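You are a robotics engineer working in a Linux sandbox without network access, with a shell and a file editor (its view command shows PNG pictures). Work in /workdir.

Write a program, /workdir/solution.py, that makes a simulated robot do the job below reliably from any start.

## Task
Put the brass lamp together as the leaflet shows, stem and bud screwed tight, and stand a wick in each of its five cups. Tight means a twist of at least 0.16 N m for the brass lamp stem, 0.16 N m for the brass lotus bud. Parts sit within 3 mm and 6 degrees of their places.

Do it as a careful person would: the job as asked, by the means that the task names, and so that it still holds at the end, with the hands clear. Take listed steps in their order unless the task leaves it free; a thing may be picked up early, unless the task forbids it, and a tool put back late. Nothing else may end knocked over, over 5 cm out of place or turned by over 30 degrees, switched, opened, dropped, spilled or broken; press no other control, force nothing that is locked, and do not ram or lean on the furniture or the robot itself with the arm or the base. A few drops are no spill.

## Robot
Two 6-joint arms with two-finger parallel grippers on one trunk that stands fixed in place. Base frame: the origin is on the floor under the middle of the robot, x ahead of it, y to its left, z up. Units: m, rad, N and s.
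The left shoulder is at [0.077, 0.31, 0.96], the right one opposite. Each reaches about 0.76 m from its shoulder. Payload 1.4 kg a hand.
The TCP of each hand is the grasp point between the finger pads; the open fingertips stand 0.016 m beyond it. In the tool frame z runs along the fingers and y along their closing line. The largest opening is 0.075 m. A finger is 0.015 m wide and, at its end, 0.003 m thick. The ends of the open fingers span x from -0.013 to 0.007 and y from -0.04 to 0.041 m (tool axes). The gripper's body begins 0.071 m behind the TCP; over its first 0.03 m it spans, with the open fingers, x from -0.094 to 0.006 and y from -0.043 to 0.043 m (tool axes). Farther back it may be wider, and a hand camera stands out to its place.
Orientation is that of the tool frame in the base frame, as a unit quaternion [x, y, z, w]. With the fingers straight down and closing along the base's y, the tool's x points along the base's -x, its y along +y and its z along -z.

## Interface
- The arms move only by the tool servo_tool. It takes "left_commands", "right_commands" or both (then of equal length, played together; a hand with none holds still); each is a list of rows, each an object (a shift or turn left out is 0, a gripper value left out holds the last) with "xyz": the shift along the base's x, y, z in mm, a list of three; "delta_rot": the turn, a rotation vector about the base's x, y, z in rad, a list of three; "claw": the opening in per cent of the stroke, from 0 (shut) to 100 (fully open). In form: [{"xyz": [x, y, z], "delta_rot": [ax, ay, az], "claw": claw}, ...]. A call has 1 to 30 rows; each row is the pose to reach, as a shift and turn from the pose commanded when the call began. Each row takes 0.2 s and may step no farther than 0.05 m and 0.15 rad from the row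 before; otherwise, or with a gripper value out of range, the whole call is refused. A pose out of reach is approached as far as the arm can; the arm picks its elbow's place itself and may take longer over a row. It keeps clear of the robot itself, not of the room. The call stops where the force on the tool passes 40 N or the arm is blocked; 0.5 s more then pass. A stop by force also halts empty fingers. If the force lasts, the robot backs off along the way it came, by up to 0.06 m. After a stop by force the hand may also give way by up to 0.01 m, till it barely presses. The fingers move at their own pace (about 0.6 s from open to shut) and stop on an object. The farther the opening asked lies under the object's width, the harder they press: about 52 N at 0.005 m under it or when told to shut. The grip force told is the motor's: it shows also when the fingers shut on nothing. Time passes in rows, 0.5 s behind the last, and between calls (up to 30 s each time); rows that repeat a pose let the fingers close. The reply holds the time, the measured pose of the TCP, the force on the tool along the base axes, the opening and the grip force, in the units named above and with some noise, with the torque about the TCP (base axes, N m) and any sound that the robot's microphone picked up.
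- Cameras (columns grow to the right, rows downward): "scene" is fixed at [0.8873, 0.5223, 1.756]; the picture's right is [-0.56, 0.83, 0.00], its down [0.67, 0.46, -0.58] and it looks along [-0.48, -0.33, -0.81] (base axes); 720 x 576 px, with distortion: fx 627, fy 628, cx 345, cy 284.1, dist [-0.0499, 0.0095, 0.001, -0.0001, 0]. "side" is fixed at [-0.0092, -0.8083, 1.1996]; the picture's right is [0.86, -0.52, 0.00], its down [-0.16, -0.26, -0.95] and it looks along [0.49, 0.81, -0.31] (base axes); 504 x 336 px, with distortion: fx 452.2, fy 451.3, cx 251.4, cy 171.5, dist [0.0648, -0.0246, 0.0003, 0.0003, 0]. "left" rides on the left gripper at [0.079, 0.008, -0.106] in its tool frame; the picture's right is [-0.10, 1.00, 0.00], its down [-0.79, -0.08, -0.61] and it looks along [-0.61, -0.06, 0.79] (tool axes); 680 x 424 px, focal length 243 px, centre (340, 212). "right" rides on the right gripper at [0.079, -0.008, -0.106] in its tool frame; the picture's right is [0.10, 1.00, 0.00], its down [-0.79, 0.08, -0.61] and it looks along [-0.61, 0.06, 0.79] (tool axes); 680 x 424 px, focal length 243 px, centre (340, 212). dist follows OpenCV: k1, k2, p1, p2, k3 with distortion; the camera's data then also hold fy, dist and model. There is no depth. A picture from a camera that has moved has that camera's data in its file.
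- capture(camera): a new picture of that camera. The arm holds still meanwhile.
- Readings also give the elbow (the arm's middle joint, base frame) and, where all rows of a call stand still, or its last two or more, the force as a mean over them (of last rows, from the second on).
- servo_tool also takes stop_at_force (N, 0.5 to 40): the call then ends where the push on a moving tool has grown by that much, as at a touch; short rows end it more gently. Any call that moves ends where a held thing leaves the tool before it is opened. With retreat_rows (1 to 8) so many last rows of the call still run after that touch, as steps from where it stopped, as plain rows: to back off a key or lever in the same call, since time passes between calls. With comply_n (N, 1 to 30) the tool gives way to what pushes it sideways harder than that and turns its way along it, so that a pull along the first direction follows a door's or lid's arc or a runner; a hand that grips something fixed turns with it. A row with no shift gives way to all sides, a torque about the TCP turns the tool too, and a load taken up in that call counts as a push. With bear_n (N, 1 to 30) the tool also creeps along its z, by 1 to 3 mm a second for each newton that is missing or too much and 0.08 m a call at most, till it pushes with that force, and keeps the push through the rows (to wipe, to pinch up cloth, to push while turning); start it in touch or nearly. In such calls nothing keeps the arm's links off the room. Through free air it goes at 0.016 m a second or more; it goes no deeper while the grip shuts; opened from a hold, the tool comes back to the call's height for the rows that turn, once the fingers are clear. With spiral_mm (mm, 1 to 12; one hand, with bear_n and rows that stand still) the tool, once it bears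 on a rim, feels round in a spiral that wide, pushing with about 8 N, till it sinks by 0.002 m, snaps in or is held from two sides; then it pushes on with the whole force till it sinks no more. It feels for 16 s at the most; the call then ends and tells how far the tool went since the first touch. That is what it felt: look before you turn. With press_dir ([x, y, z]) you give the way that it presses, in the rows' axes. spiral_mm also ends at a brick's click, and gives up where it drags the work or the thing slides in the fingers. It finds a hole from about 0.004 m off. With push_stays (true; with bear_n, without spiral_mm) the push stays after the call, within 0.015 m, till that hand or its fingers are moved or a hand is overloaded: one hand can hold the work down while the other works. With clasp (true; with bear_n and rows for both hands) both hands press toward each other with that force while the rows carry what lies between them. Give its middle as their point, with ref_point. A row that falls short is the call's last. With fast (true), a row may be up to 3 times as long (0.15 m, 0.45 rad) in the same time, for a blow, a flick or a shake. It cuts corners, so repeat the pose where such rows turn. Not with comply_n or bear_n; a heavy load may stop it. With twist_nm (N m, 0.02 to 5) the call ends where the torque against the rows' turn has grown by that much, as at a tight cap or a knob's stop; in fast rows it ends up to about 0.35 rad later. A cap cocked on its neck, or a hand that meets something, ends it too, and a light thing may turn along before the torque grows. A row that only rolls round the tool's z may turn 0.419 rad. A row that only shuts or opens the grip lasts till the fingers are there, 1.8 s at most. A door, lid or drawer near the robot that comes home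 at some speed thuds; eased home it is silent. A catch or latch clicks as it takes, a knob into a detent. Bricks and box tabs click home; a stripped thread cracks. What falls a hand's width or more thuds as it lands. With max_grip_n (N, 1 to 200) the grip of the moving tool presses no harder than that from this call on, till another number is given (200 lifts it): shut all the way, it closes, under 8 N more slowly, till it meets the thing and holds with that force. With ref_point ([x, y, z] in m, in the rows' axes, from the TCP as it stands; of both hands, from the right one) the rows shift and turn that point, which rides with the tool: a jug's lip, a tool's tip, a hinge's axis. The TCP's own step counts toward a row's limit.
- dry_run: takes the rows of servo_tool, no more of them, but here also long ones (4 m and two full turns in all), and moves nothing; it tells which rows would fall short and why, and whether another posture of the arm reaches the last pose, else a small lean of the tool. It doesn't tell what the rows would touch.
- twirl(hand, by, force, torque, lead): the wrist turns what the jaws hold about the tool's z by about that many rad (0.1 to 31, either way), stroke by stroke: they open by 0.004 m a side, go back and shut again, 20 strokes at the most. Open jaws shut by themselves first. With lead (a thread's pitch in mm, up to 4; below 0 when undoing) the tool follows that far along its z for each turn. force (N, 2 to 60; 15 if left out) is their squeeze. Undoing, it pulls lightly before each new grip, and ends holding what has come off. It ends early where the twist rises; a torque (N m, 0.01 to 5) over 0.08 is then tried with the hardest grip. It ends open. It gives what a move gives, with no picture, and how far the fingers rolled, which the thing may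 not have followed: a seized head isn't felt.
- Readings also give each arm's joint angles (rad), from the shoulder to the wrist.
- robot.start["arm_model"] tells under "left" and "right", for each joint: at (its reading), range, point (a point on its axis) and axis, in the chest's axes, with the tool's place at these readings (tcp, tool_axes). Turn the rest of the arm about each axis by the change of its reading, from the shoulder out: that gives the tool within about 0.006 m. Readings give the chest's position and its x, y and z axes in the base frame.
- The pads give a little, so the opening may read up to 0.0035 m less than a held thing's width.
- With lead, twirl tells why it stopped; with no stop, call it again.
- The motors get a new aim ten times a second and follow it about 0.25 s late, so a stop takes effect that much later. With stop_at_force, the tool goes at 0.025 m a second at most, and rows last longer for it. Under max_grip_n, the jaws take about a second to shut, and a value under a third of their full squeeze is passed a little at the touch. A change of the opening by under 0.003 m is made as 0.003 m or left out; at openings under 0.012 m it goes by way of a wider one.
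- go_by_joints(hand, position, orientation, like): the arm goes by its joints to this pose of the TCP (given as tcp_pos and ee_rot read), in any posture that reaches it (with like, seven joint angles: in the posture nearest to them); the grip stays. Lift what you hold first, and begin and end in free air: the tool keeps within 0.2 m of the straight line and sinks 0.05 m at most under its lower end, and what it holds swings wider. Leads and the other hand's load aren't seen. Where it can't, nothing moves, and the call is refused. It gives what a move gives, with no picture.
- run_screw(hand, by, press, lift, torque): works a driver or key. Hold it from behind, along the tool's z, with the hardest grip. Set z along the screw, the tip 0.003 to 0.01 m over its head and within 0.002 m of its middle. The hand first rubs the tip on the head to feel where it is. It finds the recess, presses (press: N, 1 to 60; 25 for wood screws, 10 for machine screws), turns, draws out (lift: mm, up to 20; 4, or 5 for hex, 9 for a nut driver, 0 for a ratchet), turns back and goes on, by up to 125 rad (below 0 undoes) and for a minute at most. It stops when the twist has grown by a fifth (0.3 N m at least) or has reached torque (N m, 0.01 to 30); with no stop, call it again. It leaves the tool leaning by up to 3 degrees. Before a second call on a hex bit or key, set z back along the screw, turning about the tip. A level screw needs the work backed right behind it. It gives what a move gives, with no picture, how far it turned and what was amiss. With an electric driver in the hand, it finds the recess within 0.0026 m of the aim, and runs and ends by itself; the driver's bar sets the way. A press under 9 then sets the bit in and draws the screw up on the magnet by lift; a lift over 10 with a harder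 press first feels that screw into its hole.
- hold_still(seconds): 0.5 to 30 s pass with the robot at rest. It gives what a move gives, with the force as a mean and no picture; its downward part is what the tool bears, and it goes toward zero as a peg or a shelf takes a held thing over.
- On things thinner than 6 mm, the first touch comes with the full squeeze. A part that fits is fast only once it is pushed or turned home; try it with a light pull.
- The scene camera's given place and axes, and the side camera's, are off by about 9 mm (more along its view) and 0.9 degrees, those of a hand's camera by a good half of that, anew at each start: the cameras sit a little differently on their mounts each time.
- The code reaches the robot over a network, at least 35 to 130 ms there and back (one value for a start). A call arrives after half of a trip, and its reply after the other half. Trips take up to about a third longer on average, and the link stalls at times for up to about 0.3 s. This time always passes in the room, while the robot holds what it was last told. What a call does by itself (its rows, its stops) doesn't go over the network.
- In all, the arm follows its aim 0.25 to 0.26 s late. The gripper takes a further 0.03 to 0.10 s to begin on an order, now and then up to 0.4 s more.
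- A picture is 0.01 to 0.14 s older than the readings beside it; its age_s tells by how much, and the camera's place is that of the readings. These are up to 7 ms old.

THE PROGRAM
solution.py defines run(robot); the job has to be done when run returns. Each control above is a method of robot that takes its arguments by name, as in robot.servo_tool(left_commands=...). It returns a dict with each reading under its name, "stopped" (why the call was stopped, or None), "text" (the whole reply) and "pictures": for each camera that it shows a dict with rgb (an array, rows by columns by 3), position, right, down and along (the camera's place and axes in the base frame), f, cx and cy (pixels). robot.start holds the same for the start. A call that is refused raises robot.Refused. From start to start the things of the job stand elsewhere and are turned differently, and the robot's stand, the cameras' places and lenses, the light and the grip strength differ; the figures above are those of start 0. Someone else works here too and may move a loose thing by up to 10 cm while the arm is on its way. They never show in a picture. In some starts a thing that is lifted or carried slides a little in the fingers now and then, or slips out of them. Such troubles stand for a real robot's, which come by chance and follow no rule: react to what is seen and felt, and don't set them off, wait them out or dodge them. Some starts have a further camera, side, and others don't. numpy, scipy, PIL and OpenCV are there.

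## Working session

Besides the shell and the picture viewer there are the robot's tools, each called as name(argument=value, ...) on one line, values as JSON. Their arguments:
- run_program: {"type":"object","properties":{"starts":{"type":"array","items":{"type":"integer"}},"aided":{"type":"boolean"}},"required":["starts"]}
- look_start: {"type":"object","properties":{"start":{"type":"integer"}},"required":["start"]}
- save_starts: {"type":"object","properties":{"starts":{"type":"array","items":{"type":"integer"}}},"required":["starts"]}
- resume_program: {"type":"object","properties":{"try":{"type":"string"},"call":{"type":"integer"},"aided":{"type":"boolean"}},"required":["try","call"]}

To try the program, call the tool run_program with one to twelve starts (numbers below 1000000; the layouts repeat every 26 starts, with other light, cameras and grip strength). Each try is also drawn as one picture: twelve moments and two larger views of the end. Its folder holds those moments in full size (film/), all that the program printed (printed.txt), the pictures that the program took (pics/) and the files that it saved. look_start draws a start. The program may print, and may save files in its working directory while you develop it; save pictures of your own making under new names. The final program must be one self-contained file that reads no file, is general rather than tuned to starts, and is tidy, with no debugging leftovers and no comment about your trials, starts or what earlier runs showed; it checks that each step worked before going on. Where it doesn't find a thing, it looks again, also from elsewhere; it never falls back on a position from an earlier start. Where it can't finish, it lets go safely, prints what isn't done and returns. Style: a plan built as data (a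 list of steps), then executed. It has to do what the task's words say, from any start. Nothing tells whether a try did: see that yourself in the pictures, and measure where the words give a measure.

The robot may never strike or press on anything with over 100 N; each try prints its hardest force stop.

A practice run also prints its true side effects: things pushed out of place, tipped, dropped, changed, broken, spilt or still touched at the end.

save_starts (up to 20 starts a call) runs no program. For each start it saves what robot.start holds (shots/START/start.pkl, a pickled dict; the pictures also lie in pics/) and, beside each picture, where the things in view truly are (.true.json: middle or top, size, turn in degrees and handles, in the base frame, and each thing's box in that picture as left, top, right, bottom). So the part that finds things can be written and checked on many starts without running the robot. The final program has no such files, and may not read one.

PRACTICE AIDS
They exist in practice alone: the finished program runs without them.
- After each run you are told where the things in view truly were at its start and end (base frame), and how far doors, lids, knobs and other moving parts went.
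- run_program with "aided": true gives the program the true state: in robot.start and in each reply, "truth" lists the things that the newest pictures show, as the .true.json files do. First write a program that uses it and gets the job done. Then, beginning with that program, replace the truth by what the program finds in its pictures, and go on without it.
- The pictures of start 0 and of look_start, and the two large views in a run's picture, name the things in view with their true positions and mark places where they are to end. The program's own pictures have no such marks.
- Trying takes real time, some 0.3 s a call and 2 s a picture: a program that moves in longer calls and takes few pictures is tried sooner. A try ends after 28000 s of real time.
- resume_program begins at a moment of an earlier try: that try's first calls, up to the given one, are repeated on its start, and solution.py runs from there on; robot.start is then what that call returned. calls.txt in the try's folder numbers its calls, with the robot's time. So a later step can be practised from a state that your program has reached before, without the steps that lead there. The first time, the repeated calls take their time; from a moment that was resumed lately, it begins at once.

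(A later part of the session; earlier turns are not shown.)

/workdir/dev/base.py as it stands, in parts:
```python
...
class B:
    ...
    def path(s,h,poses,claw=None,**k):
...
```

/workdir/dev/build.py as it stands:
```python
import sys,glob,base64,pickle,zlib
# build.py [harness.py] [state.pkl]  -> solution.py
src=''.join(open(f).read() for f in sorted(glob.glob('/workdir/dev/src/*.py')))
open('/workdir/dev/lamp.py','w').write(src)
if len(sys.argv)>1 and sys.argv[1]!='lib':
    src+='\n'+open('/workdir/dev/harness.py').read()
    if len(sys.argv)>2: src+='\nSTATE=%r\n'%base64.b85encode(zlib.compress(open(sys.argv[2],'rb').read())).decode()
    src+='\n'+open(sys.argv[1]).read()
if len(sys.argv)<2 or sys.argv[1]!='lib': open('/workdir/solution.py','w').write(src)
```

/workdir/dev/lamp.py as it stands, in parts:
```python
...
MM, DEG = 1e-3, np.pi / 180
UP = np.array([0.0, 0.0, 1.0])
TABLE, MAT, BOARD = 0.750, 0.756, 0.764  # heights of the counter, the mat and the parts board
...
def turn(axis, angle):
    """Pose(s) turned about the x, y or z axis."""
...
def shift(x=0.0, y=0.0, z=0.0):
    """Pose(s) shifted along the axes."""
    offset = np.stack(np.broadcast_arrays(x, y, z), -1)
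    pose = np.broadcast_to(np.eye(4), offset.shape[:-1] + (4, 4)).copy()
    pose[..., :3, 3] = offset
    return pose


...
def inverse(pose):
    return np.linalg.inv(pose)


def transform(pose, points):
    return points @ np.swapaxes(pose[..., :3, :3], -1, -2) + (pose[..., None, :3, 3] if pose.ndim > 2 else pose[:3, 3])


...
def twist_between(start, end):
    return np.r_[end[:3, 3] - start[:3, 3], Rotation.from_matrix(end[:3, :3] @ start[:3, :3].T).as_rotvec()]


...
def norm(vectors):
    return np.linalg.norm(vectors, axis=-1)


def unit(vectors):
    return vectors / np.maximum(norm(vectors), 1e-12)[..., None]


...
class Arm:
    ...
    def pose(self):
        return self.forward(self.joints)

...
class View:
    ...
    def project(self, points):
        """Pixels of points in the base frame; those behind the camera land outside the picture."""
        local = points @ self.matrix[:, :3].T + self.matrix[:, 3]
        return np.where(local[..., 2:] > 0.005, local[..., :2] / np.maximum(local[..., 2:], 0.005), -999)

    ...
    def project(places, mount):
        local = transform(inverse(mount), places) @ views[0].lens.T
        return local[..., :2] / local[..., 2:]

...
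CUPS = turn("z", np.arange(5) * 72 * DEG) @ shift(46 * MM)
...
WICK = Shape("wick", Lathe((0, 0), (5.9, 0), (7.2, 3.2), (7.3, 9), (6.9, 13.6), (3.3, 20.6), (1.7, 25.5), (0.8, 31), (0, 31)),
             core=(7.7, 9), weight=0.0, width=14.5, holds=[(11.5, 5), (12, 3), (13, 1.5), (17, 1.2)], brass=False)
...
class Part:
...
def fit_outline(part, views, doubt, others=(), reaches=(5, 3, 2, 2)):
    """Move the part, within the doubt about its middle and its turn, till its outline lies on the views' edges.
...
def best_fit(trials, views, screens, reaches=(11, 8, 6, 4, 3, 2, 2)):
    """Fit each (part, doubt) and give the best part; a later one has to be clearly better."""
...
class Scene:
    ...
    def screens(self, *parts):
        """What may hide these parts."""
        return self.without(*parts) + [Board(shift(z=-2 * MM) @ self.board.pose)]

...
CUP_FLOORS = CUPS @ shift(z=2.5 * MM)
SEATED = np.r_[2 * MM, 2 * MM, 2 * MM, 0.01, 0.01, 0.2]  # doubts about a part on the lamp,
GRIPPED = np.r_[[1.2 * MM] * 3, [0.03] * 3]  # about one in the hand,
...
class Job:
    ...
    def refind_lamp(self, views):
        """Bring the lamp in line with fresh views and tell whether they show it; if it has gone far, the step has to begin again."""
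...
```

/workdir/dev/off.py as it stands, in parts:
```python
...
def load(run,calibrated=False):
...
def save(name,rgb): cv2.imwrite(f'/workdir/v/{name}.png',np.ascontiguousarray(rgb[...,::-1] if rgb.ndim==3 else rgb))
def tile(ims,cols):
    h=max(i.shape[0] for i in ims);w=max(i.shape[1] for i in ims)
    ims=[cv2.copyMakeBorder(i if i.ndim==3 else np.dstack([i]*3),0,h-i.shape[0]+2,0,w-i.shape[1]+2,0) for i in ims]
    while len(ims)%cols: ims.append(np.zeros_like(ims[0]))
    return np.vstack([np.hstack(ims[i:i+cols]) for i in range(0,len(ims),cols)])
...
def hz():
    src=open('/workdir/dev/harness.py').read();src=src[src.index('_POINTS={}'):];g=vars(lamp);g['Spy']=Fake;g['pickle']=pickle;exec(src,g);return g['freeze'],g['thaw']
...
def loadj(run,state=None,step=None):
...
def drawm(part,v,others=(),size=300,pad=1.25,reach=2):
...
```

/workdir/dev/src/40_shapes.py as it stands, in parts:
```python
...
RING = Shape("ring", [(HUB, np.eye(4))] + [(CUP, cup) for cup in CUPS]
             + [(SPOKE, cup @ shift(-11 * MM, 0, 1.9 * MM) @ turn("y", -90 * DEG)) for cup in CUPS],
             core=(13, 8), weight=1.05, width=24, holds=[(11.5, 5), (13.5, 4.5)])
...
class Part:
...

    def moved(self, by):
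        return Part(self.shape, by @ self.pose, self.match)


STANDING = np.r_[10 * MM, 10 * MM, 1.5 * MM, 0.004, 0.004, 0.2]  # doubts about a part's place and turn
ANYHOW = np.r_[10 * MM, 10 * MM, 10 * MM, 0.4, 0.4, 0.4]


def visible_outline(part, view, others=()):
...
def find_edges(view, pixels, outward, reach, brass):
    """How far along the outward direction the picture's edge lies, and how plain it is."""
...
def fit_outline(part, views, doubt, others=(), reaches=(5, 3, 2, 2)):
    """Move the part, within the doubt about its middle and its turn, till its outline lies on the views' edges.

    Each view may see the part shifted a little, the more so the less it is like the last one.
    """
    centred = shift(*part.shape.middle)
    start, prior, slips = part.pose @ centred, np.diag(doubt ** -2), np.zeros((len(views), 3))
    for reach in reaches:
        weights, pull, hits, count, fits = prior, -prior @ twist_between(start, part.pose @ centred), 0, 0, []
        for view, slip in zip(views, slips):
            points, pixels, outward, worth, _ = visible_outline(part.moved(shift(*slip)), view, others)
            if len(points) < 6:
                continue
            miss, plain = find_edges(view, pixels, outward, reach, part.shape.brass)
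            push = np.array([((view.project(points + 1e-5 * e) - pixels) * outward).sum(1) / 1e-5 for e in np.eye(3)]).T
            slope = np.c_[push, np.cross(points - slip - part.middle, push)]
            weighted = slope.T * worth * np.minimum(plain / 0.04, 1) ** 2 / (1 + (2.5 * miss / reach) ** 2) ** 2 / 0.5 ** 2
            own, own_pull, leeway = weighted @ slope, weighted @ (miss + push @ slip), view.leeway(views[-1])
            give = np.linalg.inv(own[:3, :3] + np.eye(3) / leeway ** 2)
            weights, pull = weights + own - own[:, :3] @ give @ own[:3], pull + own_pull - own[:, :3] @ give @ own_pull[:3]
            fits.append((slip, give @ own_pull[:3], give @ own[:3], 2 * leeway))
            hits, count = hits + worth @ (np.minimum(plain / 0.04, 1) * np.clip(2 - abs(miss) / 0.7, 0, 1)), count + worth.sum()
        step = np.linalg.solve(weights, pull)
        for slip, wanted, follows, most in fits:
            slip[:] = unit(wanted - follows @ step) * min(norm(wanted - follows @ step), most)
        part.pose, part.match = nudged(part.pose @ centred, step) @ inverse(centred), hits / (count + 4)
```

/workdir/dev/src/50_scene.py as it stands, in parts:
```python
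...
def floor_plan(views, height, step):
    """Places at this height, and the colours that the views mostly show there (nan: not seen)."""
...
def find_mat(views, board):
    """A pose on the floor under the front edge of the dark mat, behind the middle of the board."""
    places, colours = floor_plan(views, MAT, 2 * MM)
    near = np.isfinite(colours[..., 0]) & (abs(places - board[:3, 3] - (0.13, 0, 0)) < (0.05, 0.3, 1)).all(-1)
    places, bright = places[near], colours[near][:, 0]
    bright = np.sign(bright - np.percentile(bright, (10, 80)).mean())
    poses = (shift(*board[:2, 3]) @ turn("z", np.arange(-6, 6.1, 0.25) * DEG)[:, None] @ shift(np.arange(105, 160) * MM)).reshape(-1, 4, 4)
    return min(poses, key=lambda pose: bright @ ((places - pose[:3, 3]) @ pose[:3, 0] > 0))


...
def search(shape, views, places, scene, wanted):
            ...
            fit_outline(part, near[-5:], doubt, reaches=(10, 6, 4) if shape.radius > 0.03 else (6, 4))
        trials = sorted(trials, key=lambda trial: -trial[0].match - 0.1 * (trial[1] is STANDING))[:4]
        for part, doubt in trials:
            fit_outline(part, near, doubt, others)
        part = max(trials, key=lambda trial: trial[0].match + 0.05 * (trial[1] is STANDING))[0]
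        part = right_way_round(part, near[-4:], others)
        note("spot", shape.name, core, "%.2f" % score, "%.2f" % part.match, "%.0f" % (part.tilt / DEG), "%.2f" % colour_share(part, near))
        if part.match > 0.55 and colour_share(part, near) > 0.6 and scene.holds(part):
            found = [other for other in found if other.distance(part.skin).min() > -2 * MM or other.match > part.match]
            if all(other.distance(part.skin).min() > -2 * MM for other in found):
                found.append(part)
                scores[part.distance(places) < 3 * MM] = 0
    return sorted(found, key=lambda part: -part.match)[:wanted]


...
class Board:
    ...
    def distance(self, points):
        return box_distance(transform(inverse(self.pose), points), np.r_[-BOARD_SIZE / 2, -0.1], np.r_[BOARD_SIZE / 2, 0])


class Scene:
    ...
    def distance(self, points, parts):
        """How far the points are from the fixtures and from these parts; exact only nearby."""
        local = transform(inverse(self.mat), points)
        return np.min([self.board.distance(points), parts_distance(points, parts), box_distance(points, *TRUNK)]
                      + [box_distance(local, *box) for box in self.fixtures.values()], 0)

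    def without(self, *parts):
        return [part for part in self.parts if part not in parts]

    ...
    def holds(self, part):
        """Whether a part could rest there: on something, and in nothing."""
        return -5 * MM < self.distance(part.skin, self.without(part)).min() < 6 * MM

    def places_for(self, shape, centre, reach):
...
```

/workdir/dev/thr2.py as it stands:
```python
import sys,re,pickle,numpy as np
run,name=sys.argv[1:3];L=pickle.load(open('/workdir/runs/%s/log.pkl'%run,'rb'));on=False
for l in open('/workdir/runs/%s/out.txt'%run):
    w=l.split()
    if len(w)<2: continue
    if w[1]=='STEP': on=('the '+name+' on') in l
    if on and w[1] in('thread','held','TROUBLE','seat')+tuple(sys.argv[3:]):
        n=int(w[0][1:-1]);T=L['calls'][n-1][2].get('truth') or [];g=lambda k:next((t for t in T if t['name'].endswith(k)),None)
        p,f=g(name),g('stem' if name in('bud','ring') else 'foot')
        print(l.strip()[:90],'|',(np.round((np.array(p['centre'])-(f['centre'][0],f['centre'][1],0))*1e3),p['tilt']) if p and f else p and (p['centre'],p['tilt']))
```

View /workdir/v/a.png

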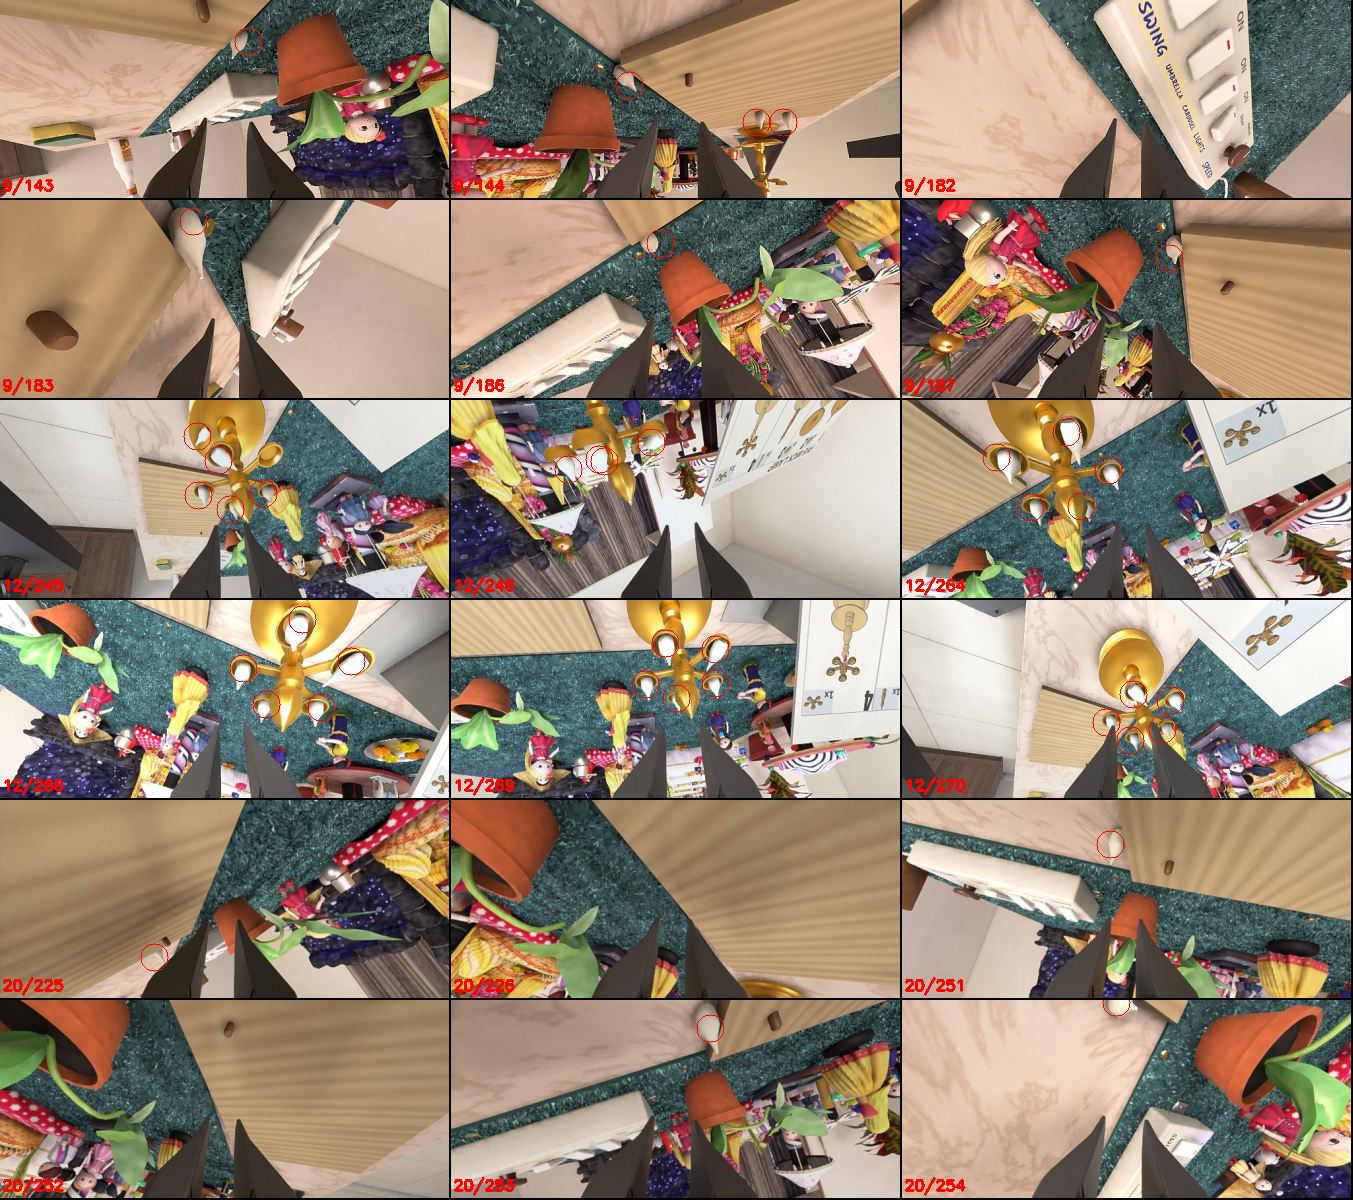

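```bash
cd /workdir/dev; export OMP_NUM_THREADS=1 OPENBLAS_NUM_THREADS=1; rm -rf src_bak5; cp -r src src_bak5; python - <<'E'
import re
def sub(f,a,b):
    s=open('src/'+f).read();assert s.count(a)==1,(f,a,s.count(a));open('src/'+f,'w').write(s.replace(a,b))
sub('40_shapes.py','''            miss, plain = find_edges(view, pixels, outward, reach, part.shape.brass)
            push = np.array([((view.project(points + 1e-5 * e) - pixels) * outward).sum(1) / 1e-5 for e in np.eye(3)]).T
''','''            zoom = np.clip(NEAR / norm(points - view.eye), 1, 3)[:, None]
            miss, plain = find_edges(view, pixels, outward * zoom, reach, part.shape.brass)
            push = np.array([((view.project(points + 1e-5 * e) - pixels) * outward).sum(1) / 1e-5 for e in np.eye(3)]).T / zoom
''')
sub('40_shapes.py','''ANYHOW = np.r_[10 * MM, 10 * MM, 10 * MM, 0.4, 0.4, 0.4]
''','''ANYHOW = np.r_[10 * MM, 10 * MM, 10 * MM, 0.4, 0.4, 0.4]
NEAR = 0.13  # nearer things are searched and judged as if seen from this far
''')
sub('40_shapes.py','''    def moved(self, by):
''','''    def overlaps(self, other):
        depth = lambda a, b: -a.distance(np.r_[b.skin, [transform(b.pose, b.shape.core * UP)]]).min()
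        return max(depth(self, other), depth(other, self)) > 4.5 * MM

    def moved(self, by):
''')
sub('50_scene.py','''            found = [other for other in found if other.distance(part.skin).min() > -2 * MM or other.match > part.match]
            if all(other.distance(part.skin).min() > -2 * MM for other in found):
''','''            found = [other for other in found if other.match > part.match or not other.overlaps(part)]
            if not any(other.overlaps(part) for other in found):
''')
sub('50_scene.py','''        return -5 * MM < self.distance(part.skin, self.without(part)).min() < 6 * MM
''','''        others = self.without(part)
        return (self.distance(part.skin - 5 * MM * UP, others).min() < 1.5 * MM and self.distance(part.skin, []).min() > -7 * MM
                and not any(part.overlaps(other) for other in others))
''')
sub('50_scene.py','floor_plan(views, MAT, 2 * MM)','floor_plan(views, TABLE, 2 * MM)')
E
python build.py lib; cat > t1.py <<'E'
from off import *
import re
def one(s):
    run='023_start%d'%s;out=[]
    L,job,V=loadj(run,step=8);S=job.scene;R=job.lamp[RING]
    lines=open('../runs/%s/out.txt'%run).read().split('STEP stand wick 1')[1].split('\n')
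    ids=[eval(l[l.rindex('['):]) for l in lines if '] lamp ' in l][::2]
    for near in(0.0,0.13):
        lamp.NEAR=near;L,job,V=loadj(run,step=8);R=job.lamp[RING];res=[]
        for I in ids:
            vs=[V[i] for i in I];T=[t for v in vs for t in v.truth or [] if 'ring' in t['name']]
            if not T: continue
            R.pose=shift(*R.pose[:3,3])@turn('z',(T[0]['yaw']+(6 if len(res)%2 else -5))*DEG)
            try: job.refind_lamp(vs)
            except Trouble: continue
            res.append((((np.degrees(np.arctan2(R.pose[1,0],R.pose[0,0]))-T[0]['yaw']+36)%72-36),R.match))
        out.append('%d %.2f '%(s,near)+' '.join('%.0f/%.2f'%r for r in res))
    return out
from multiprocessing import Pool
for o in Pool(2).imap(one,(1,2,8,9,12,14,20)): print('\n'.join(o))
E
time python t1.py
```

```text
1 0.00 -17/0.72 -18/0.90 -18/0.79 -18/0.74 -17/0.67 -18/0.80 -18/0.78 -18/0.79
1 0.13 -18/0.75 -18/0.90 -18/0.81 -18/0.73 -17/0.68 -18/0.79 -18/0.79 -18/0.80
2 0.00 -18/0.65 -18/0.62 -18/0.86 -18/0.83 -18/0.81 -18/0.86 -18/0.86 -18/0.86
2 0.13 -18/0.67 -18/0.66 -18/0.86 -18/0.83 -18/0.81 -18/0.86 -18/0.86 -18/0.86
8 0.00 -18/0.80 -18/0.86 -18/0.85 -18/0.78 -18/0.74 -18/0.85 -18/0.85 -18/0.85
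8 0.13 -18/0.85 -18/0.86 -18/0.85 -18/0.78 -18/0.74 -18/0.85 -18/0.85 -18/0.85
9 0.00 -18/0.87 -18/0.87 -18/0.81 -18/0.85 -18/0.78 -18/0.86 -18/0.86 -18/0.86
9 0.13 -18/0.87 -18/0.87 -18/0.81 -18/0.84 -18/0.78 -18/0.86 -18/0.86 -18/0.86
12 0.00 -18/0.81 -18/0.83 -18/0.75 -18/0.78 -18/0.85 -18/0.84 -18/0.75 -19/0.84 -18/0.76 6/0.76 -17/0.53 -19/0.84 -18/0.80
12 0.13 -18/0.81 -18/0.83 -18/0.79 -18/0.80 -18/0.85 -18/0.84 -18/0.76 -19/0.84 -18/0.76 6/0.76 -17/0.53 -19/0.84 -18/0.82
14 0.00 -18/0.80 -18/0.88 -18/0.84 -18/0.84 -18/0.75 -18/0.81 -18/0.81 -18/0.81
14 0.13 -18/0.84 -18/0.88 -18/0.84 -18/0.84 -18/0.76 -18/0.81 -18/0.81 -18/0.81
20 0.00 -17/0.75 -17/0.86 -17/0.80 -17/0.77 -17/0.86 -18/0.81 -17/0.82 -18/0.82
20 0.13 -17/0.77 -17/0.87 -17/0.81 -17/0.79 -17/0.86 -18/0.81 -17/0.82 -18/0.81
real	0m58.623s
user	1m44.335s
sys	0m2.815s
```

```bash
cd /workdir/dev; export OMP_NUM_THREADS=1 OPENBLAS_NUM_THREADS=1; sed -i "s/(T\[0\]\['yaw'\]+(6/(T[0]['yaw']-18+(6/; s/-T\[0\]\['yaw'\]+36/-T[-1]['yaw']+18+36/" t1.py; python t1.py
```

```text
1 0.00 -3/0.58 -1/0.68 -2/0.54 5/0.35 -3/0.40 4/0.42 -3/0.51 4/0.41
1 0.13 -3/0.59 -1/0.69 -2/0.54 5/0.34 -3/0.40 4/0.41 -3/0.50 4/0.41
2 0.00 -3/0.44 6/0.34 -3/0.52 -4/0.41 -3/0.43 -4/0.45 -3/0.55 -4/0.45
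2 0.13 -3/0.46 6/0.35 -3/0.51 -4/0.41 -3/0.44 -4/0.44 -3/0.55 -4/0.44
8 0.00 -2/0.49 -4/0.38 -2/0.61 6/0.38 -4/0.29 -4/0.39 -3/0.51 -4/0.40
8 0.13 -2/0.55 -4/0.39 -2/0.62 6/0.37 -4/0.28 -4/0.39 -3/0.52 -4/0.40
9 0.00 -2/0.59 18/0.39 -3/0.56 -4/0.41 -2/0.53 -4/0.44 -2/0.68 -4/0.44
9 0.13 -2/0.59 18/0.41 -3/0.57 -4/0.40 -2/0.53 -4/0.44 -2/0.68 -4/0.45
12 0.00 -2/0.53 -4/0.58 -3/0.63 -4/0.48 -1/0.73 -1/0.74 -3/0.40 -4/0.41 -3/0.42 6/0.42 -1/0.81 -4/0.46 -2/0.57
12 0.13 -2/0.49 -4/0.59 -3/0.64 -4/0.46 -1/0.70 -1/0.74 -3/0.40 -4/0.40 -3/0.43 6/0.43 -1/0.82 -4/0.44 -2/0.57
14 0.00 -3/0.28 5/0.37 -4/0.36 5/0.33 -4/0.39 4/0.42 -3/0.43 4/0.42
14 0.13 -3/0.31 5/0.37 -4/0.37 5/0.34 -4/0.38 4/0.42 -3/0.44 4/0.42
20 0.00 -5/0.47 5/0.36 -4/0.44 5/0.38 -2/0.40 3/0.48 -3/0.49 3/0.49
20 0.13 -5/0.47 5/0.37 -3/0.43 5/0.38 -2/0.39 3/0.49 -3/0.49 3/0.49
```

```bash
cd /workdir/dev; export OMP_NUM_THREADS=1 OPENBLAS_NUM_THREADS=1; cat > t2.py <<'E'
from off import *
def one(s):
    run='023_start%d'%s;out=[]
    lines=open('../runs/%s/out.txt'%run).read().split('STEP stand wick 1')[1].split('\n')
    ids=[eval(l[l.rindex('['):]) for l in lines if '] lamp ' in l][:12:2]
    L,job,V=loadj(run,step=8);R=job.lamp[RING];S=job.scene;res={}
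    for I in ids:
        vs=[V[i] for i in I];T=[t for v in vs for t in v.truth or [] if 'ring' in t['name']]
        R.pose=shift(*R.pose[:3,3])@turn('z',(T[-1]['yaw']-18)*DEG)
        try: job.refind_lamp(vs)
        except Trouble: continue
        for near in(0,.13):
          lamp.NEAR=near
          for nm,rs in(('def',(11,8,6,4,3,2,2)),('long',(16,12,9,6,4,3,2))):
            for e in(3,-4.5,6,-9):
                p=Part(RING,R.pose@turn('z',e*DEG));t=time.time();fit_outline(p,vs,SEATED,S.screens(R),rs);res.setdefault((near,nm,e),[]).append((abs(twist_between(R.pose,p.pose)[5])<1*DEG,p.match,time.time()-t))
    return res
from multiprocessing import Pool
A={}
for o in Pool(2).imap(one,(1,2,8,9,12,14,20)):
    for k,v in o.items(): A.setdefault(k,[]).extend(v)
for k,v in A.items(): print(k,np.mean(v,0))
E
python t2.py
```

```text
(0, 'def', 3) [1.    0.852 0.18 ]
(0, 'def', -4.5) [1.    0.851 0.18 ]
(0, 'def', 6) [0.881 0.818 0.18 ]
(0, 'def', -9) [0.429 0.657 0.179]
(0, 'long', 3) [1.    0.853 0.179]
(0, 'long', -4.5) [1.    0.853 0.179]
(0, 'long', 6) [1.    0.849 0.179]
(0, 'long', -9) [0.905 0.826 0.18 ]
(0.13, 'def', 3) [1.    0.853 0.18 ]
(0.13, 'def', -4.5) [1.    0.852 0.179]
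(0.13, 'def', 6) [0.952 0.831 0.179]
(0.13, 'def', -9) [0.452 0.676 0.18 ]
(0.13, 'long', 3) [1.    0.854 0.181]
(0.13, 'long', -4.5) [1.    0.854 0.18 ]
(0.13, 'long', 6) [1.    0.854 0.18 ]
(0.13, 'long', -9) [0.929 0.838 0.181]
```

```bash
cd /workdir/dev; export OMP_NUM_THREADS=1 OPENBLAS_NUM_THREADS=1; python - <<'E'
def sub(f,a,b):
    s=open('src/'+f).read();assert s.count(a)==1,(f,a,s.count(a));open('src/'+f,'w').write(s.replace(a,b))
sub('40_shapes.py','''            zoom = np.clip(NEAR / norm(points - view.eye), 1, 3)[:, None]
            miss, plain = find_edges(view, pixels, outward * zoom, reach, part.shape.brass)
            push = np.array([((view.project(points + 1e-5 * e) - pixels) * outward).sum(1) / 1e-5 for e in np.eye(3)]).T / zoom
''','''            miss, plain = find_edges(view, pixels, outward, reach, part.shape.brass)
            push = np.array([((view.project(points + 1e-5 * e) - pixels) * outward).sum(1) / 1e-5 for e in np.eye(3)]).T
''')
sub('40_shapes.py','''NEAR = 0.13  # nearer things are searched and judged as if seen from this far
''','')
sub('40_shapes.py','''    Each view may see the part shifted a little, the more so the less it is like the last one.
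''','''    The doubt is given by six spreads along the base's axes, or by six rows that are spreads in any direction.
    Each view may see the part shifted a little, the more so the less it is like the last one.
''')
sub('40_shapes.py','''    start, prior, slips = part.pose @ centred, np.diag(doubt ** -2), np.zeros((len(views), 3))
''','''    spreads = np.diag(doubt) if doubt.ndim == 1 else doubt
    start, prior, slips = part.pose @ centred, np.linalg.inv(spreads.T @ spreads), np.zeros((len(views), 3))
''')
E
python build.py lib; cat > held.py <<'E'
from off import *
SL=np.r_[3*MM,.5*MM,3*MM,.03,.1,.03]
def new(v,screens):
    views=[v];tool=v.tool
    found=best_fit([(v.held.moved(tool),GRIPPED)],views,screens,(6,4,3,2));o=found
    if found.match<.8:
        d=np.kron(np.eye(2),tool[:3,:3].T)*SL[:,None]
        o=best_fit([(v.held.moved(tool@turn('y',a*DEG)),d) for a in(0,7,-7,14,-14,22,-22,32,-32)],views,screens)
    return found,o
def one(run):
    L,job,V=loadj(run,step=1);o=[];ims=[];st=[]
    cps=sorted((int(f.split('_')[-1][:-4]),f) for f in glob.glob('/workdir/runs/%s/state_s*'%run))
    for v in V:
        if v.held:
            j=hz()[1](open([f for c,f in cps if c<=v.call][-1],'rb').read(),None)[1]
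            f0,f=new(v,[*j.lamp.values(),*j.cups.values()])
            ang=np.arccos((unit(v.eye-f0.middle)@f0.pose[:3,2]))/DEG;st.append((f.shape.name,ang,f0.match))
            if f0.match<.8:
                T=[t for t in v.truth or [] if t['name'].endswith(f.shape.name) and norm(np.array(t['centre'])-f0.middle)<.025]
                t=inverse(v.tool)[:3,:3]@(f.middle-v.held.moved(v.tool).middle)*1e3
                o.append('%s%d a%.0f %.2f>%.2f (%.0f %.0f %.0f) tilt %.0f>%.0f T%s'%(f.shape.name[0],v.id,ang,f0.match,f.match,*t,f0.tilt/DEG,f.tilt/DEG,T[0]['tilt'] if T else '?'))
    return run,o,st
if __name__=='__main__':
    from multiprocessing import Pool
    S=[]
    for s,o,st in Pool(2).imap(one,[os.path.basename(r) for r in sorted(glob.glob('/workdir/runs/%s_*'%sys.argv[1]))]): print(s[4:],'; '.join(o));S+=st
    for n in('stem','bud','wick'):
        a=np.array([s[1:] for s in S if s[0]==n]);print(n,*['%d:%.2f(%d)'%(k*15,a[a[:,0]//15==k,1].mean(),(a[:,0]//15==k).sum()) for k in np.unique(a[:,0]//15)])
E
python held.py 023
```

```text
start1 s29 a69 0.75>0.76 (1 0 -0) tilt 9>9 T8; r65 a47 0.76>0.86 (1 0 -0) tilt 65>66 T66; r66 a47 0.71>0.85 (1 0 -0) tilt 45>45 T45; w150 a124 0.77>0.77 (1 -0 -2) tilt 27>23 T28
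start12 d20 a74 0.72>0.75 (1 0 -1) tilt 27>27 T27; d21 a74 0.64>0.80 (2 0 -1) tilt 24>24 T25; b92 a10 0.41>0.49 (-1 -0 -2) tilt 33>35 T34; b93 a9 0.78>0.82 (-1 -0 -0) tilt 34>52 T33; b94 a9 0.35>0.57 (5 0 -4) tilt 1>7 T2; b95 a10 0.71>0.78 (0 -0 -2) tilt 8>25 T8; b96 a10 0.74>0.71 (1 0 -1) tilt 8>7 T7; b97 a12 0.72>0.79 (0 0 -2) tilt 7>24 T6; b98 a12 0.67>0.66 (0 0 -0) tilt 8>8 T7; b99 a15 0.72>0.79 (0 0 -1) tilt 9>10 T7; b100 a12 0.69>0.74 (0 0 -1) tilt 8>23 T5; b101 a12 0.61>0.75 (1 0 -2) tilt 9>22 T4; b102 a12 0.77>0.79 (0 -0 -0) tilt 28>28 T32; b104 a12 0.65>0.71 (1 -0 -0) tilt 1>9 T4; b105 a18 0.74>0.77 (-1 0 1) tilt 9>9 T9; b106 a18 0.78>0.78 (-0 -0 0) tilt 8>9 T8; b107 a16 0.71>0.77 (-0 0 -1) tilt 8>19 T6; b108 a13 0.69>0.78 (-0 0 -1) tilt 8>19 T4; b109 a12 0.65>0.74 (-1 0 -0) tilt 9>17 T3; b110 a12 0.71>0.77 (-0 0 -1) tilt 9>19 T2; b111 a11 0.66>0.75 (1 -0 -2) tilt 8>22 T4; w204 a124 0.69>0.75 (-1 -0 0) tilt 44>46 T43; w215 a77 0.68>0.75 (2 0 -3) tilt 29>27 T29; w223 a76 0.79>0.85 (1 -0 -1) tilt 22>23 T21; w241 a80 0.76>0.76 (1 -0 1) tilt 29>32 T30
start14 d20 a49 0.80>0.80 (-2 -0 0) tilt 52>52 T52; b77 a12 0.70>0.68 (1 0 -1) tilt 0>1 T1; b78 a12 0.72>0.71 (-0 0 1) tilt 8>8 T9; w145 a169 0.79>0.79 (-1 -0 3) tilt 92>93 T90; w149 a139 0.78>0.83 (-0 -0 1) tilt 8>8 T8; w150 a140 0.61>0.77 (0 -0 -0) tilt 9>12 T9; w181 a80 0.75>0.84 (3 0 -6) tilt 44>50 T44
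start2 d21 a30 0.62>0.92 (4 -0 3) tilt 59>56 T56; s30 a71 0.80>0.80 (-1 -0 3) tilt 9>9 T7; b74 a135 0.51>0.72 (6 2 -3) tilt 2>4 T0; b75 a137 0.34>0.50 (-1 -0 1) tilt 7>9 T8; b76 a137 0.00>0.15 (-1 0 0) tilt 7>13 T8; b77 a141 0.00>0.00 (0 0 0) tilt 3>3 T5; b78 a141 0.00>0.24 (-9 -0 -2) tilt 3>33 T5; b79 a144 0.55>0.61 (-0 0 -3) tilt 2>3 T5; b80 a141 0.00>0.00 (0 0 0) tilt 3>3 T5; w134 a64 0.80>0.86 (1 0 -0) tilt 5>3 T5; w149 a50 0.77>0.77 (0 -0 -0) tilt 16>16 T15
start20 s31 a68 0.63>0.93 (2 -1 -2) tilt 53>48 T49; s32 a69 0.64>0.84 (3 -1 -3) tilt 2>9 T7; s33 a70 0.59>0.81 (3 -0 -5) tilt 7>2 T2; s34 a72 0.58>0.83 (2 -0 -4) tilt 6>1 T2; s35 a72 0.56>0.89 (2 -0 -2) tilt 8>1 T2; s36 a71 0.57>0.86 (2 -0 -1) tilt 9>2 T2; b127 a68 0.44>0.67 (5 -0 -6) tilt 23>21 T23; b128 a67 0.79>0.78 (-1 -0 2) tilt 1>1 T1; w220 a122 0.76>0.80 (0 -0 -1) tilt 28>29 T29; w221 a123 0.75>0.75 (1 -0 -1) tilt 27>30 T27; w230 a75 0.69>0.69 (4 -0 -9) tilt 19>15 T18; w247 a65 0.77>0.87 (3 0 -2) tilt 17>39 T17; w258 a46 0.77>0.81 (0 1 -0) tilt 4>4 T6
start3 
start4 s28 a70 0.75>0.83 (-4 0 6) tilt 18>13 T18; s29 a71 0.76>0.84 (-4 0 5) tilt 13>6 T11
start5 d20 a35 0.78>0.77 (-1 -0 -0) tilt 21>21 T21; s28 a58 0.53>0.92 (-6 -1 3) tilt 57>52 T52; s29 a59 0.52>0.91 (-6 -1 2) tilt 18>14 T14; s30 a58 0.54>0.92 (-3 -0 -1) tilt 1>12 T13
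start8 b77 a99 0.77>0.77 (0 0 -0) tilt 22>21 T24; b93 a90 0.79>0.83 (1 -0 -1) tilt 14>18 T7; w147 a124 0.72>0.77 (4 -0 -3) tilt 37>28 T36; w154 a49 0.76>0.84 (3 0 -1) tilt 27>29 T26; w170 a80 0.77>0.76 (0 -0 -0) tilt 28>29 T29; w171 a80 0.80>0.80 (-0 -0 0) tilt 13>13 T13
start9 b75 a14 0.65>0.70 (1 1 -0) tilt 26>26 T30; b76 a14 0.64>0.73 (-0 0 0) tilt 1>8 T5; b77 a15 0.58>0.61 (1 0 -2) tilt 0>2 T4; b78 a14 0.62>0.69 (-1 -0 3) tilt 1>7 T5; b79 a14 0.55>0.64 (1 -0 -3) tilt 1>2 T4; w149 a28 0.63>0.72 (1 -1 -2) tilt 88>84 T90; w153 a14 0.67>0.77 (2 -1 -6) tilt 18>29 T18; w154 a13 0.76>0.79 (1 -0 -3) tilt 13>11 T12; w155 a13 0.71>0.72 (1 -0 -3) tilt 0>3 T0; w161 a78 0.78>0.85 (1 -0 -2) tilt 12>19 T12; w163 a77 0.79>0.77 (1 -0 -2) tilt 0>3 T1; w178 a64 0.77>0.77 (2 1 -4) tilt 5>7 T5
stem 45:0.70(6) 60:0.79(22) 75:0.89(8) 120:0.93(3)
bud 0:0.69(28) 15:0.74(3) 60:0.72(4) 75:0.79(1) 90:0.91(14) 105:0.90(16) 135:0.41(10)
wick 0:0.74(4) 15:0.80(4) 30:0.87(2) 45:0.85(28) 60:0.86(35) 75:0.82(26) 120:0.84(19) 135:0.78(4) 150:0.85(1) 165:0.79(1)
```

```bash
cd /workdir/dev; export OMP_NUM_THREADS=1 OPENBLAS_NUM_THREADS=1; cat thr.py; python thr.py 023 2>&1 | cut -c1-330 | grep -i "bud\|start" | head -40; python thr2.py 023_start14 bud | cut -c1-140 | head -24
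```

```text
import sys,re,glob
for f in sorted(glob.glob('/workdir/runs/%s_start*/out.txt'%sys.argv[1])):
    o='';cur=[];step=None
    for l in open(f):
        w=l.split()
        if len(w)<2: continue
        if w[1]=='STEP':
            step=next((k for k in('dish','ring','bud','stem') if k in l),'');
            if 'tight' not in l and step: o+='\n  '+step
        if w[1]=='stud': o+=' |'
        if w[1]=='thread':
            v=[float(x) for x in re.findall(r'-?\d+\.\d*',l[l.index('[',2):l.index(']',8)])];o+=' %.1f'%v[2]
        if w[1]=='TROUBLE' and step: o+=' T'
    print(f.split('/')[-2],o)
023_start1 
  bud | -1.0 -1.9 | -2.6 -3.2 | -1.9 -3.2 | -2.0 -3.1 | -1.7 -2.7 | -1.9 -1.4 | -2.6 -3.0 | -1.3 -0.8 T | -1.0 -2.1 | -2.4 -4.2 | -2.4 -1.7 | -2.2 -4.7 -6.1
023_start12 
  bud | 0.4 -0.9 | 0.2 -1.0 | -0.0 -0.1 | -0.1 -1.3 | 0.4 0.2 | -1.0 -0.7 | -1.6 -1.1 | -0.9 -1.0 T | 0.4 -0.5 | -0.5 -1.3 | -0.0 -0.8 | -0.3 -0.4 | 0.4 0.4 | 0.2 -0.1 | -0.9 -0.5 | -1.5 -4.7 -4.0
023_start14 
  bud | -2.2 -3.5 | -2.4 -4.4 -5.8
023_start2 
  bud | -1.3 -2.9 | -2.2 -3.4 | -1.5 -2.3 | -1.0 -2.0 | -1.8 -2.6 | -1.5 -2.2 | -0.6 -3.5 -4.1
023_start20 
  bud | -2.2 -3.6 | -1.3 -3.3 -4.3
023_start3 
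  bud T T T T T T T T
023_start4 
  bud T T T T T T T T
023_start5 
023_start8 
  bud T | 0.0 -1.5 | -1.1 -2.1 | -0.9 -2.1 | -0.9 -2.1 | -1.2 -1.9 | -0.5 -0.9 | -1.5 -2.8 | -0.6 -2.1 T | -0.8 -2.0 | -0.6 -4.5 -5.0
023_start9 
  bud | -0.8 -1.3 | 0.2 -0.2 | -0.1 0.0 | -0.2 -3.2 -3.1
[243] held bud [  0.1  -0.8  -0.6  -9.1   5.7 -15. ] match 0.91 w 25.5 [75, 76] | (array([-19.,  14., 995.]), 59)
[245] held bud [-0.1 -0.   0.9  1.7 21.4 -0. ] match 0.77 w 25.5 [77] | (array([ -1.,  -1., 985.]), 1)
[246] thread 8 [-5.  -0.6 -2.2] [ 0.9 -0.3  0.6] | (array([ -8.,  -1., 959.]), 9)
[247] thread 8 [ 0.2  0.7 -3.5] [-5.9  0.5  0.8] | (array([ -4.,   0., 957.]), 10)
[249] held bud [ -0.2   0.1   0.4  -4.3 -41.2  -0.1] match 0.74 w 25.5 [78] | (array([ -2.,   0., 982.]), 9)
[250] thread 8 [-5.2  0.1 -2.4] [-0.5  0.1  0. ] | (array([ -8.,   0., 959.]), 8)
[251] thread 8 [ 0.4  1.  -4.4] [-5.4  1.6 -0.6] | (array([ -3.,  -1., 958.]), 8)
[252] thread 8 [ 0.1  1.3 -5.8] [-3.3  1.6 -2.7] | (array([  0.,   0., 956.]), 0)
[258] seat bud [-0.6 -0.2  0.2] tilt 0.3 match 0.90 colour 0.80 [79, 80] | (array([  0.,   0., 956.]), 0)
```

```bash
cd /workdir/dev; export OMP_NUM_THREADS=1 OPENBLAS_NUM_THREADS=1; cat > wk.py <<'E'
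from off import *
A=[]
for d in sorted(glob.glob('/workdir/runs/%s_*'%sys.argv[1])):
    L=pickle.load(open(d+'/log.pkl','rb'));C=L['calls'];on=False
    for l in open(d+'/out.txt'):
        w=l.split()
        if len(w)<2: continue
        if w[1]=='STEP': on='wick' in l
        if on and w[1]=='down':
            n=int(w[0][1:-1]);k=C[n-1][1];h='left' if 'left_commands' in k else 'right';R=Rotation.from_quat(C[n-1][2][h+'_ee_rot']).as_matrix();o=[]
            for m in(n-1,n+2):
                T=C[m][2]['truth'];g=lambda s:[t for t in T if t['name'].endswith(s)]
                if not(g('ring') and g('bud')): break
                cups=np.array(g('bud')[0]['centre'])*(1,1,0)+(turn('z',(g('ring')[0]['yaw']-18)*DEG)@CUPS)[:,:3,3]+(0,0,.9235)
                t=min(g('wick'),key=lambda t:norm(np.array(t['centre'])-C[n-1][2][h+'_tcp_pos']));c=np.array(t['centre']);e=(c-cups[norm(cups-c).argmin()])*1e3
                y=unit(R[:,1]*(1,1,0));x=np.cross(y,UP);x*=np.sign(x@(-.6*R[:,0]+.8*R[:,2]))
                o+=[e@x,e@y,e[2],t['tilt']]
            if len(o)==8 and abs(o[2])<20:
                A.append(o);print(d[-2:],h[0],'lean%3.0f'%np.degrees(np.arccos(-R[2,2])),'%5.1f %5.1f %5.1f %2d >%5.1f %5.1f %5.1f %2d'%tuple(o),end=' | ' if len(A)%3 else '\n')
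A=np.array(A);A=A[A[:,7]<5];print('\n',A.mean(0),A.std(0),np.sort(norm(A[:,4:6])).round(1))
E
python wk.py 023
```

```text
t1 r lean 93   4.8  -1.5   6.5  2 > -8.5   3.8  -2.5 60 | t1 l lean 14  -1.4  -0.6   3.5  2 > -2.4  -0.7   0.5  0 | t1 l lean 14  -1.4   1.6   2.5  1 > -1.4   1.6   0.5  0
t1 l lean 11   1.1  -1.0   1.5  5 >  0.1  -1.0   0.5  0 | t1 l lean 15  -1.4  -0.3   1.5  1 > -1.4  -0.3   0.5  0 | 12 r lean 94  -2.4   2.9   3.5  2 > -1.9   1.6   0.5  0
12 r lean 46   1.4   2.4   1.5  1 > -0.0   2.3   0.5  0 | 12 r lean 46   1.7   0.8   1.5  1 >  1.7   0.8   0.5  0 | 12 l lean 27   6.2  -2.1  16.5 40 >  5.7   0.9  -4.5 76
12 l lean 40  -2.0   1.9   1.5  2 > -2.0   1.9   0.5  0 | 12 l lean 24  -1.8   1.9   1.5  2 > -1.8   1.9   0.5  0 | 12 r lean 94   0.9   2.1   2.5  3 >  0.9   2.1   0.5  0
14 r lean107  -1.0  -2.1   1.5  0 > -0.5  -1.2   0.5  0 | 14 l lean 16  -0.3   0.4   3.5  1 > -0.4  -0.6   0.5  0 | 14 l lean 31   1.3   0.5   1.5  2 >  0.3   0.4   0.5  0
14 l lean 30   0.5  -1.3   1.5  1 > -0.5  -1.3   0.5  0 | 14 l lean 44   0.7   0.9   1.5  0 > -0.3   0.7   0.5  0 | t2 r lean 93  -1.3   1.4   2.5  1 > -0.5   0.9   0.5  0
t2 l lean 27  -0.9  -2.6   1.5  3 > -0.9  -2.6   0.5  0 | t2 l lean 29  -0.2   1.1   2.5  1 > -1.2   1.1   0.5  0 | t2 l lean 16  -0.5   1.0   3.5  0 > -0.5   1.0   0.5  0
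t2 l lean 27   0.4  -0.3   2.5  3 > -1.1   1.0   0.5  0 | 20 r lean 89   2.0   0.3   1.5  1 >  2.0   0.3   0.5  0 | 20 r lean 41   1.0   1.1   2.5  1 >  0.3   0.4   0.5  0
20 l lean 32   0.9   0.4   0.5  1 >  0.9   0.4   0.5  0 | 20 l lean 32   3.0  -0.4   5.5  2 >  1.9   0.5   0.5  0 | 20 l lean 31   1.3   1.3   1.5  3 > -0.6   0.8   0.5  0
t8 r lean 93  -1.6   0.0   1.5  3 > -0.6  -0.0   0.5  0 | t8 l lean 13  -0.8  -1.5   2.5  2 > -2.1  -1.2   0.5  0 | t8 l lean 44   0.5   1.2   3.5  1 > -0.5   1.0   0.5  0
t8 l lean 45  -0.4  -1.0   2.5  0 > -1.4  -1.0   0.5  0 | t8 l lean 16  -2.7  -1.4   5.5  1 > -2.7  -1.4   0.5  0 | t9 r lean 44   2.1   0.3   1.5  1 >  2.1   0.3   0.5  0
t9 r lean 50   2.4  -0.7   2.5  1 >  1.7  -0.0   0.5  0 | t9 r lean 51  -1.2   1.0   2.5  1 > -1.2   1.0   0.5  0 | t9 l lean 28  -0.4  -1.4   3.5  1 > -1.6  -0.7   0.5  0
t9 l lean 30  -0.6   0.4   2.5  1 > -1.4   0.9   0.5  0 | 
 [-0.034  0.285  2.357  1.486 -0.486  0.306  0.5    0.   ] [1.428 1.298 1.099 1.052 1.279 1.13  0.    0.   ] [0.5 0.5 0.6 0.7 0.8 1.  1.  1.  1.  1.1 1.1 1.3 1.4 1.4 1.5 1.6 1.6 1.7 1.7 1.8 1.8 1.9 2.  2.  2.1 2.1 2.2 2.3 2.4 2.4 2.5 2.6 2.7 2.8 3. ]
```

```bash
cd /workdir/dev; export OMP_NUM_THREADS=1 OPENBLAS_NUM_THREADS=1; cat > t1.py <<'E'
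from off import *
L,job,V=loadj('023_start12',step=13);S=job.scene
vs=V[264:269];job.refind_lamp(vs[:3]);job.refind_lamp(vs);ims=[]
for c in (0,1,2):
    w=job.cups[c];p=best_fit([(Part(WICK,w.pose),SEATED)],vs,S.screens(w),(6,4,3,2,2));print(c,p.match,w.middle)
    ims+=[drawm(p,v,S.screens(w),size=240,pad=1.8) for v in vs]
print([(t['centre'],t['tilt']) for t in V[268].truth if 'wick' in t['name']])
save('a',tile(ims,5))
E
python t1.py;  sed -n '/STEP stand wick 4/,/STEP stand wick 5/p' ../runs/023_start12/out.txt | grep -v "move\|^ " | cut -c1-130 | head -24
```

```text
0 0.9369403011238888 [0.557 0.177 0.925]
1 0.432258525078547 [0.504 0.166 0.925]
2 0.6710110046720718 [0.498 0.113 0.924]
[([0.503, 0.164, 0.919], 74), ([0.549, 0.178, 0.924], 0), ([0.49, 0.113, 0.924], 0), ([0.575, 0.13, 0.924], 0), ([0.542, 0.09, 0.924], 0)]
[827] STEP stand wick 4 in a cup t=None
[831] refind wick [ 0.7  0.1 -0.3  0.3  2.1  0.1] tilt 0 match 0.93 colour 0.97 [237, 238]
[831] route wick left 3.2 [[ 0.7071 -0.     -0.7071]
[833] refind wick [-0.9 -0.1  0.5  0.1  0.1 -0.2] tilt 0 match 0.94 colour 0.99 [237, 238, 239]
[834] approach [-0.6 -0.   0.4 -1.7 -0.  -6.9]
[835] gripped wick 13.4 [ 2.  -3.   0.7 -9.7 -4.6  1.8]
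[841] lamp [-0.8  0.   0.1 -1.3  6.6  2. ] match 0.90 [240, 241]
[841] ring [-0.3  0.6  0.2  4.3  2.6  2.6] match 0.86
[841] held wick [  0.3   0.   -0.5  -8.7 -12.8  -8.9] match 0.85 w 13.4 [240, 241]
[843] held wick [-0.1 -0.  -0.1 14.2  0.2 -0.1] match 0.61 w 13.4 [242]
[844] approach [ 0.8 -0.6  0.1  0.6 -2.7 -1.8]
[845] approach [-0.3 -0.2  0.7  2.4  2.7 -1.7]
[846] down [-1.3 -0.3 -0.2  1.8  4.7 -0.4] rise -0.1
[852] lamp [ 1.3  0.5 -0.9 -1.8  6.  -0.5] match 0.83 [243, 244]
[852] ring [-0.4  0.2  2.1  1.5  3.2 -1.8] match 0.85
[852] seat wick [-1.2  1.   0.8] tilt 0.3 match 0.90 colour 0.47 [243, 244]
[852] checkpoint s12
[852] STEP stand wick 5 in a cup t=None
```

View /workdir/v/a.png

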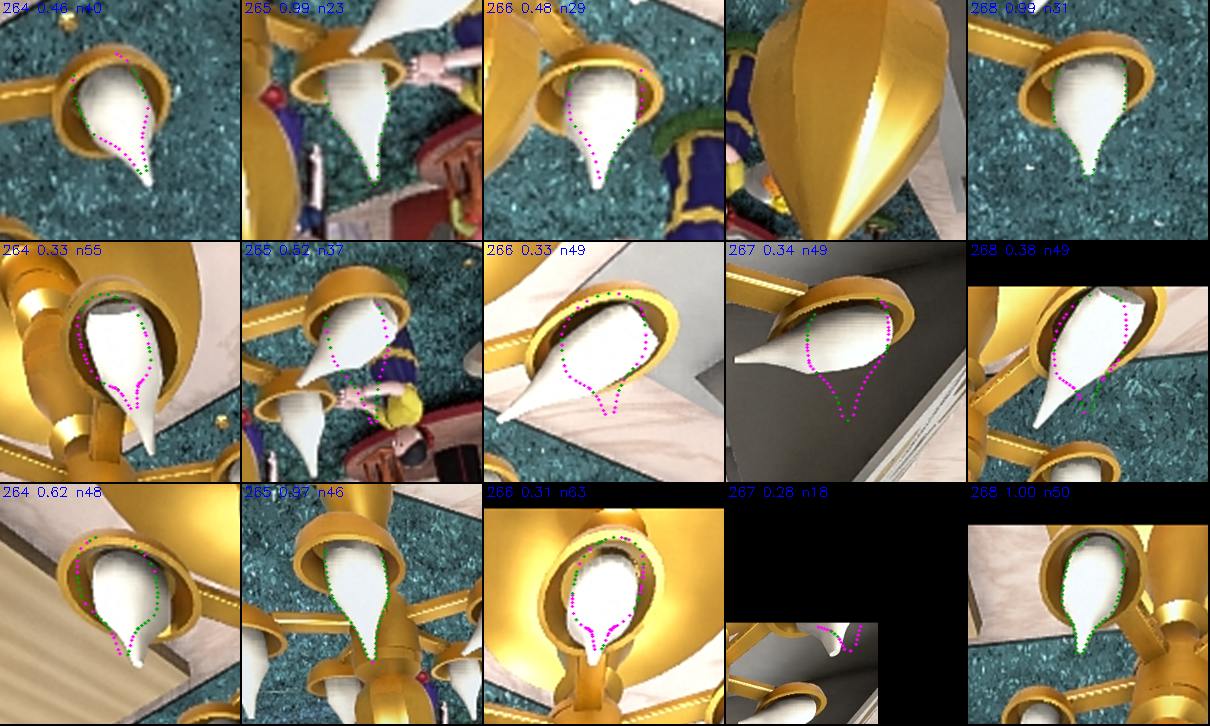

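```bash
cd /workdir/dev; export OMP_NUM_THREADS=1 OPENBLAS_NUM_THREADS=1; grep "^\[7[23][0-9]\]" ../runs/023_start12/out.txt | grep "lamp\|ring" | cut -c1-120; cat > t1.py <<'E'
from off import *
L,job,V=loadj('023_start12',step=8);S=job.scene
vs=V[207:211];job.refind_lamp(V[204:206]);job.refind_lamp(vs[:2]);job.refind_lamp(vs);ims=[];R=job.lamp[RING]
cups=R.pose@CUP_FLOORS;c=cups[norm(cups[:,:3,3]-(.49,.113,.91)).argmin()]
p=best_fit([(Part(WICK,c),SEATED)],vs,S.screens(),(6,4,3,2,2));print(p.match,p.pose[:3,3]-c[:3,3])
ims+=[drawm(p,v,S.screens(),size=300,pad=1.8) for v in vs]
ims+=[drawm(R,v,S.screens(R),size=300,pad=1.1) for v in vs]
print([v.eye for v in vs],[(t['centre'],t['tilt']) for t in V[210].truth if 'wick' in t['name']])
save('a',tile(ims,4))
E
python t1.py
```

```text
[723] lamp [-0.3 -0.1  2.7 -3.4  5.7 -7.3] match 0.72 [204, 205]
[723] ring [ 0.2  0.4  0.6  8.2  2.7 -7.5] match 0.62
[733] lamp [ 2.3 -0.8  0.7 -0.3  1.6 -1.5] match 0.85 [207, 208]
[733] ring [ -0.6   0.9   0.6   1.3   2.6 -15.9] match 0.84
[737] lamp [-0.7 -1.2 -3.5 -1.  -1.2 -1.2] match 0.69 [207, 208, 209, 210]
[737] ring [ 0.2 -0.   0.4 10.8 -8.1 -8.9] match 0.35
0.43784377891194115 [ 0.    -0.001  0.001]
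[array([0.348, 0.104, 0.845]), array([0.398, 0.079, 0.941]), array([0.336, 0.171, 0.975]), array([0.467, 0.01 , 0.924])] [([0.495, 0.164, 0.924], 0), ([0.475, -0.097, 0.78], 0), ([0.615, -0.265, 0.78], 0), ([0.377, -0.013, 0.766], 0), ([0.61, -0.212, 0.78], 0)]
```

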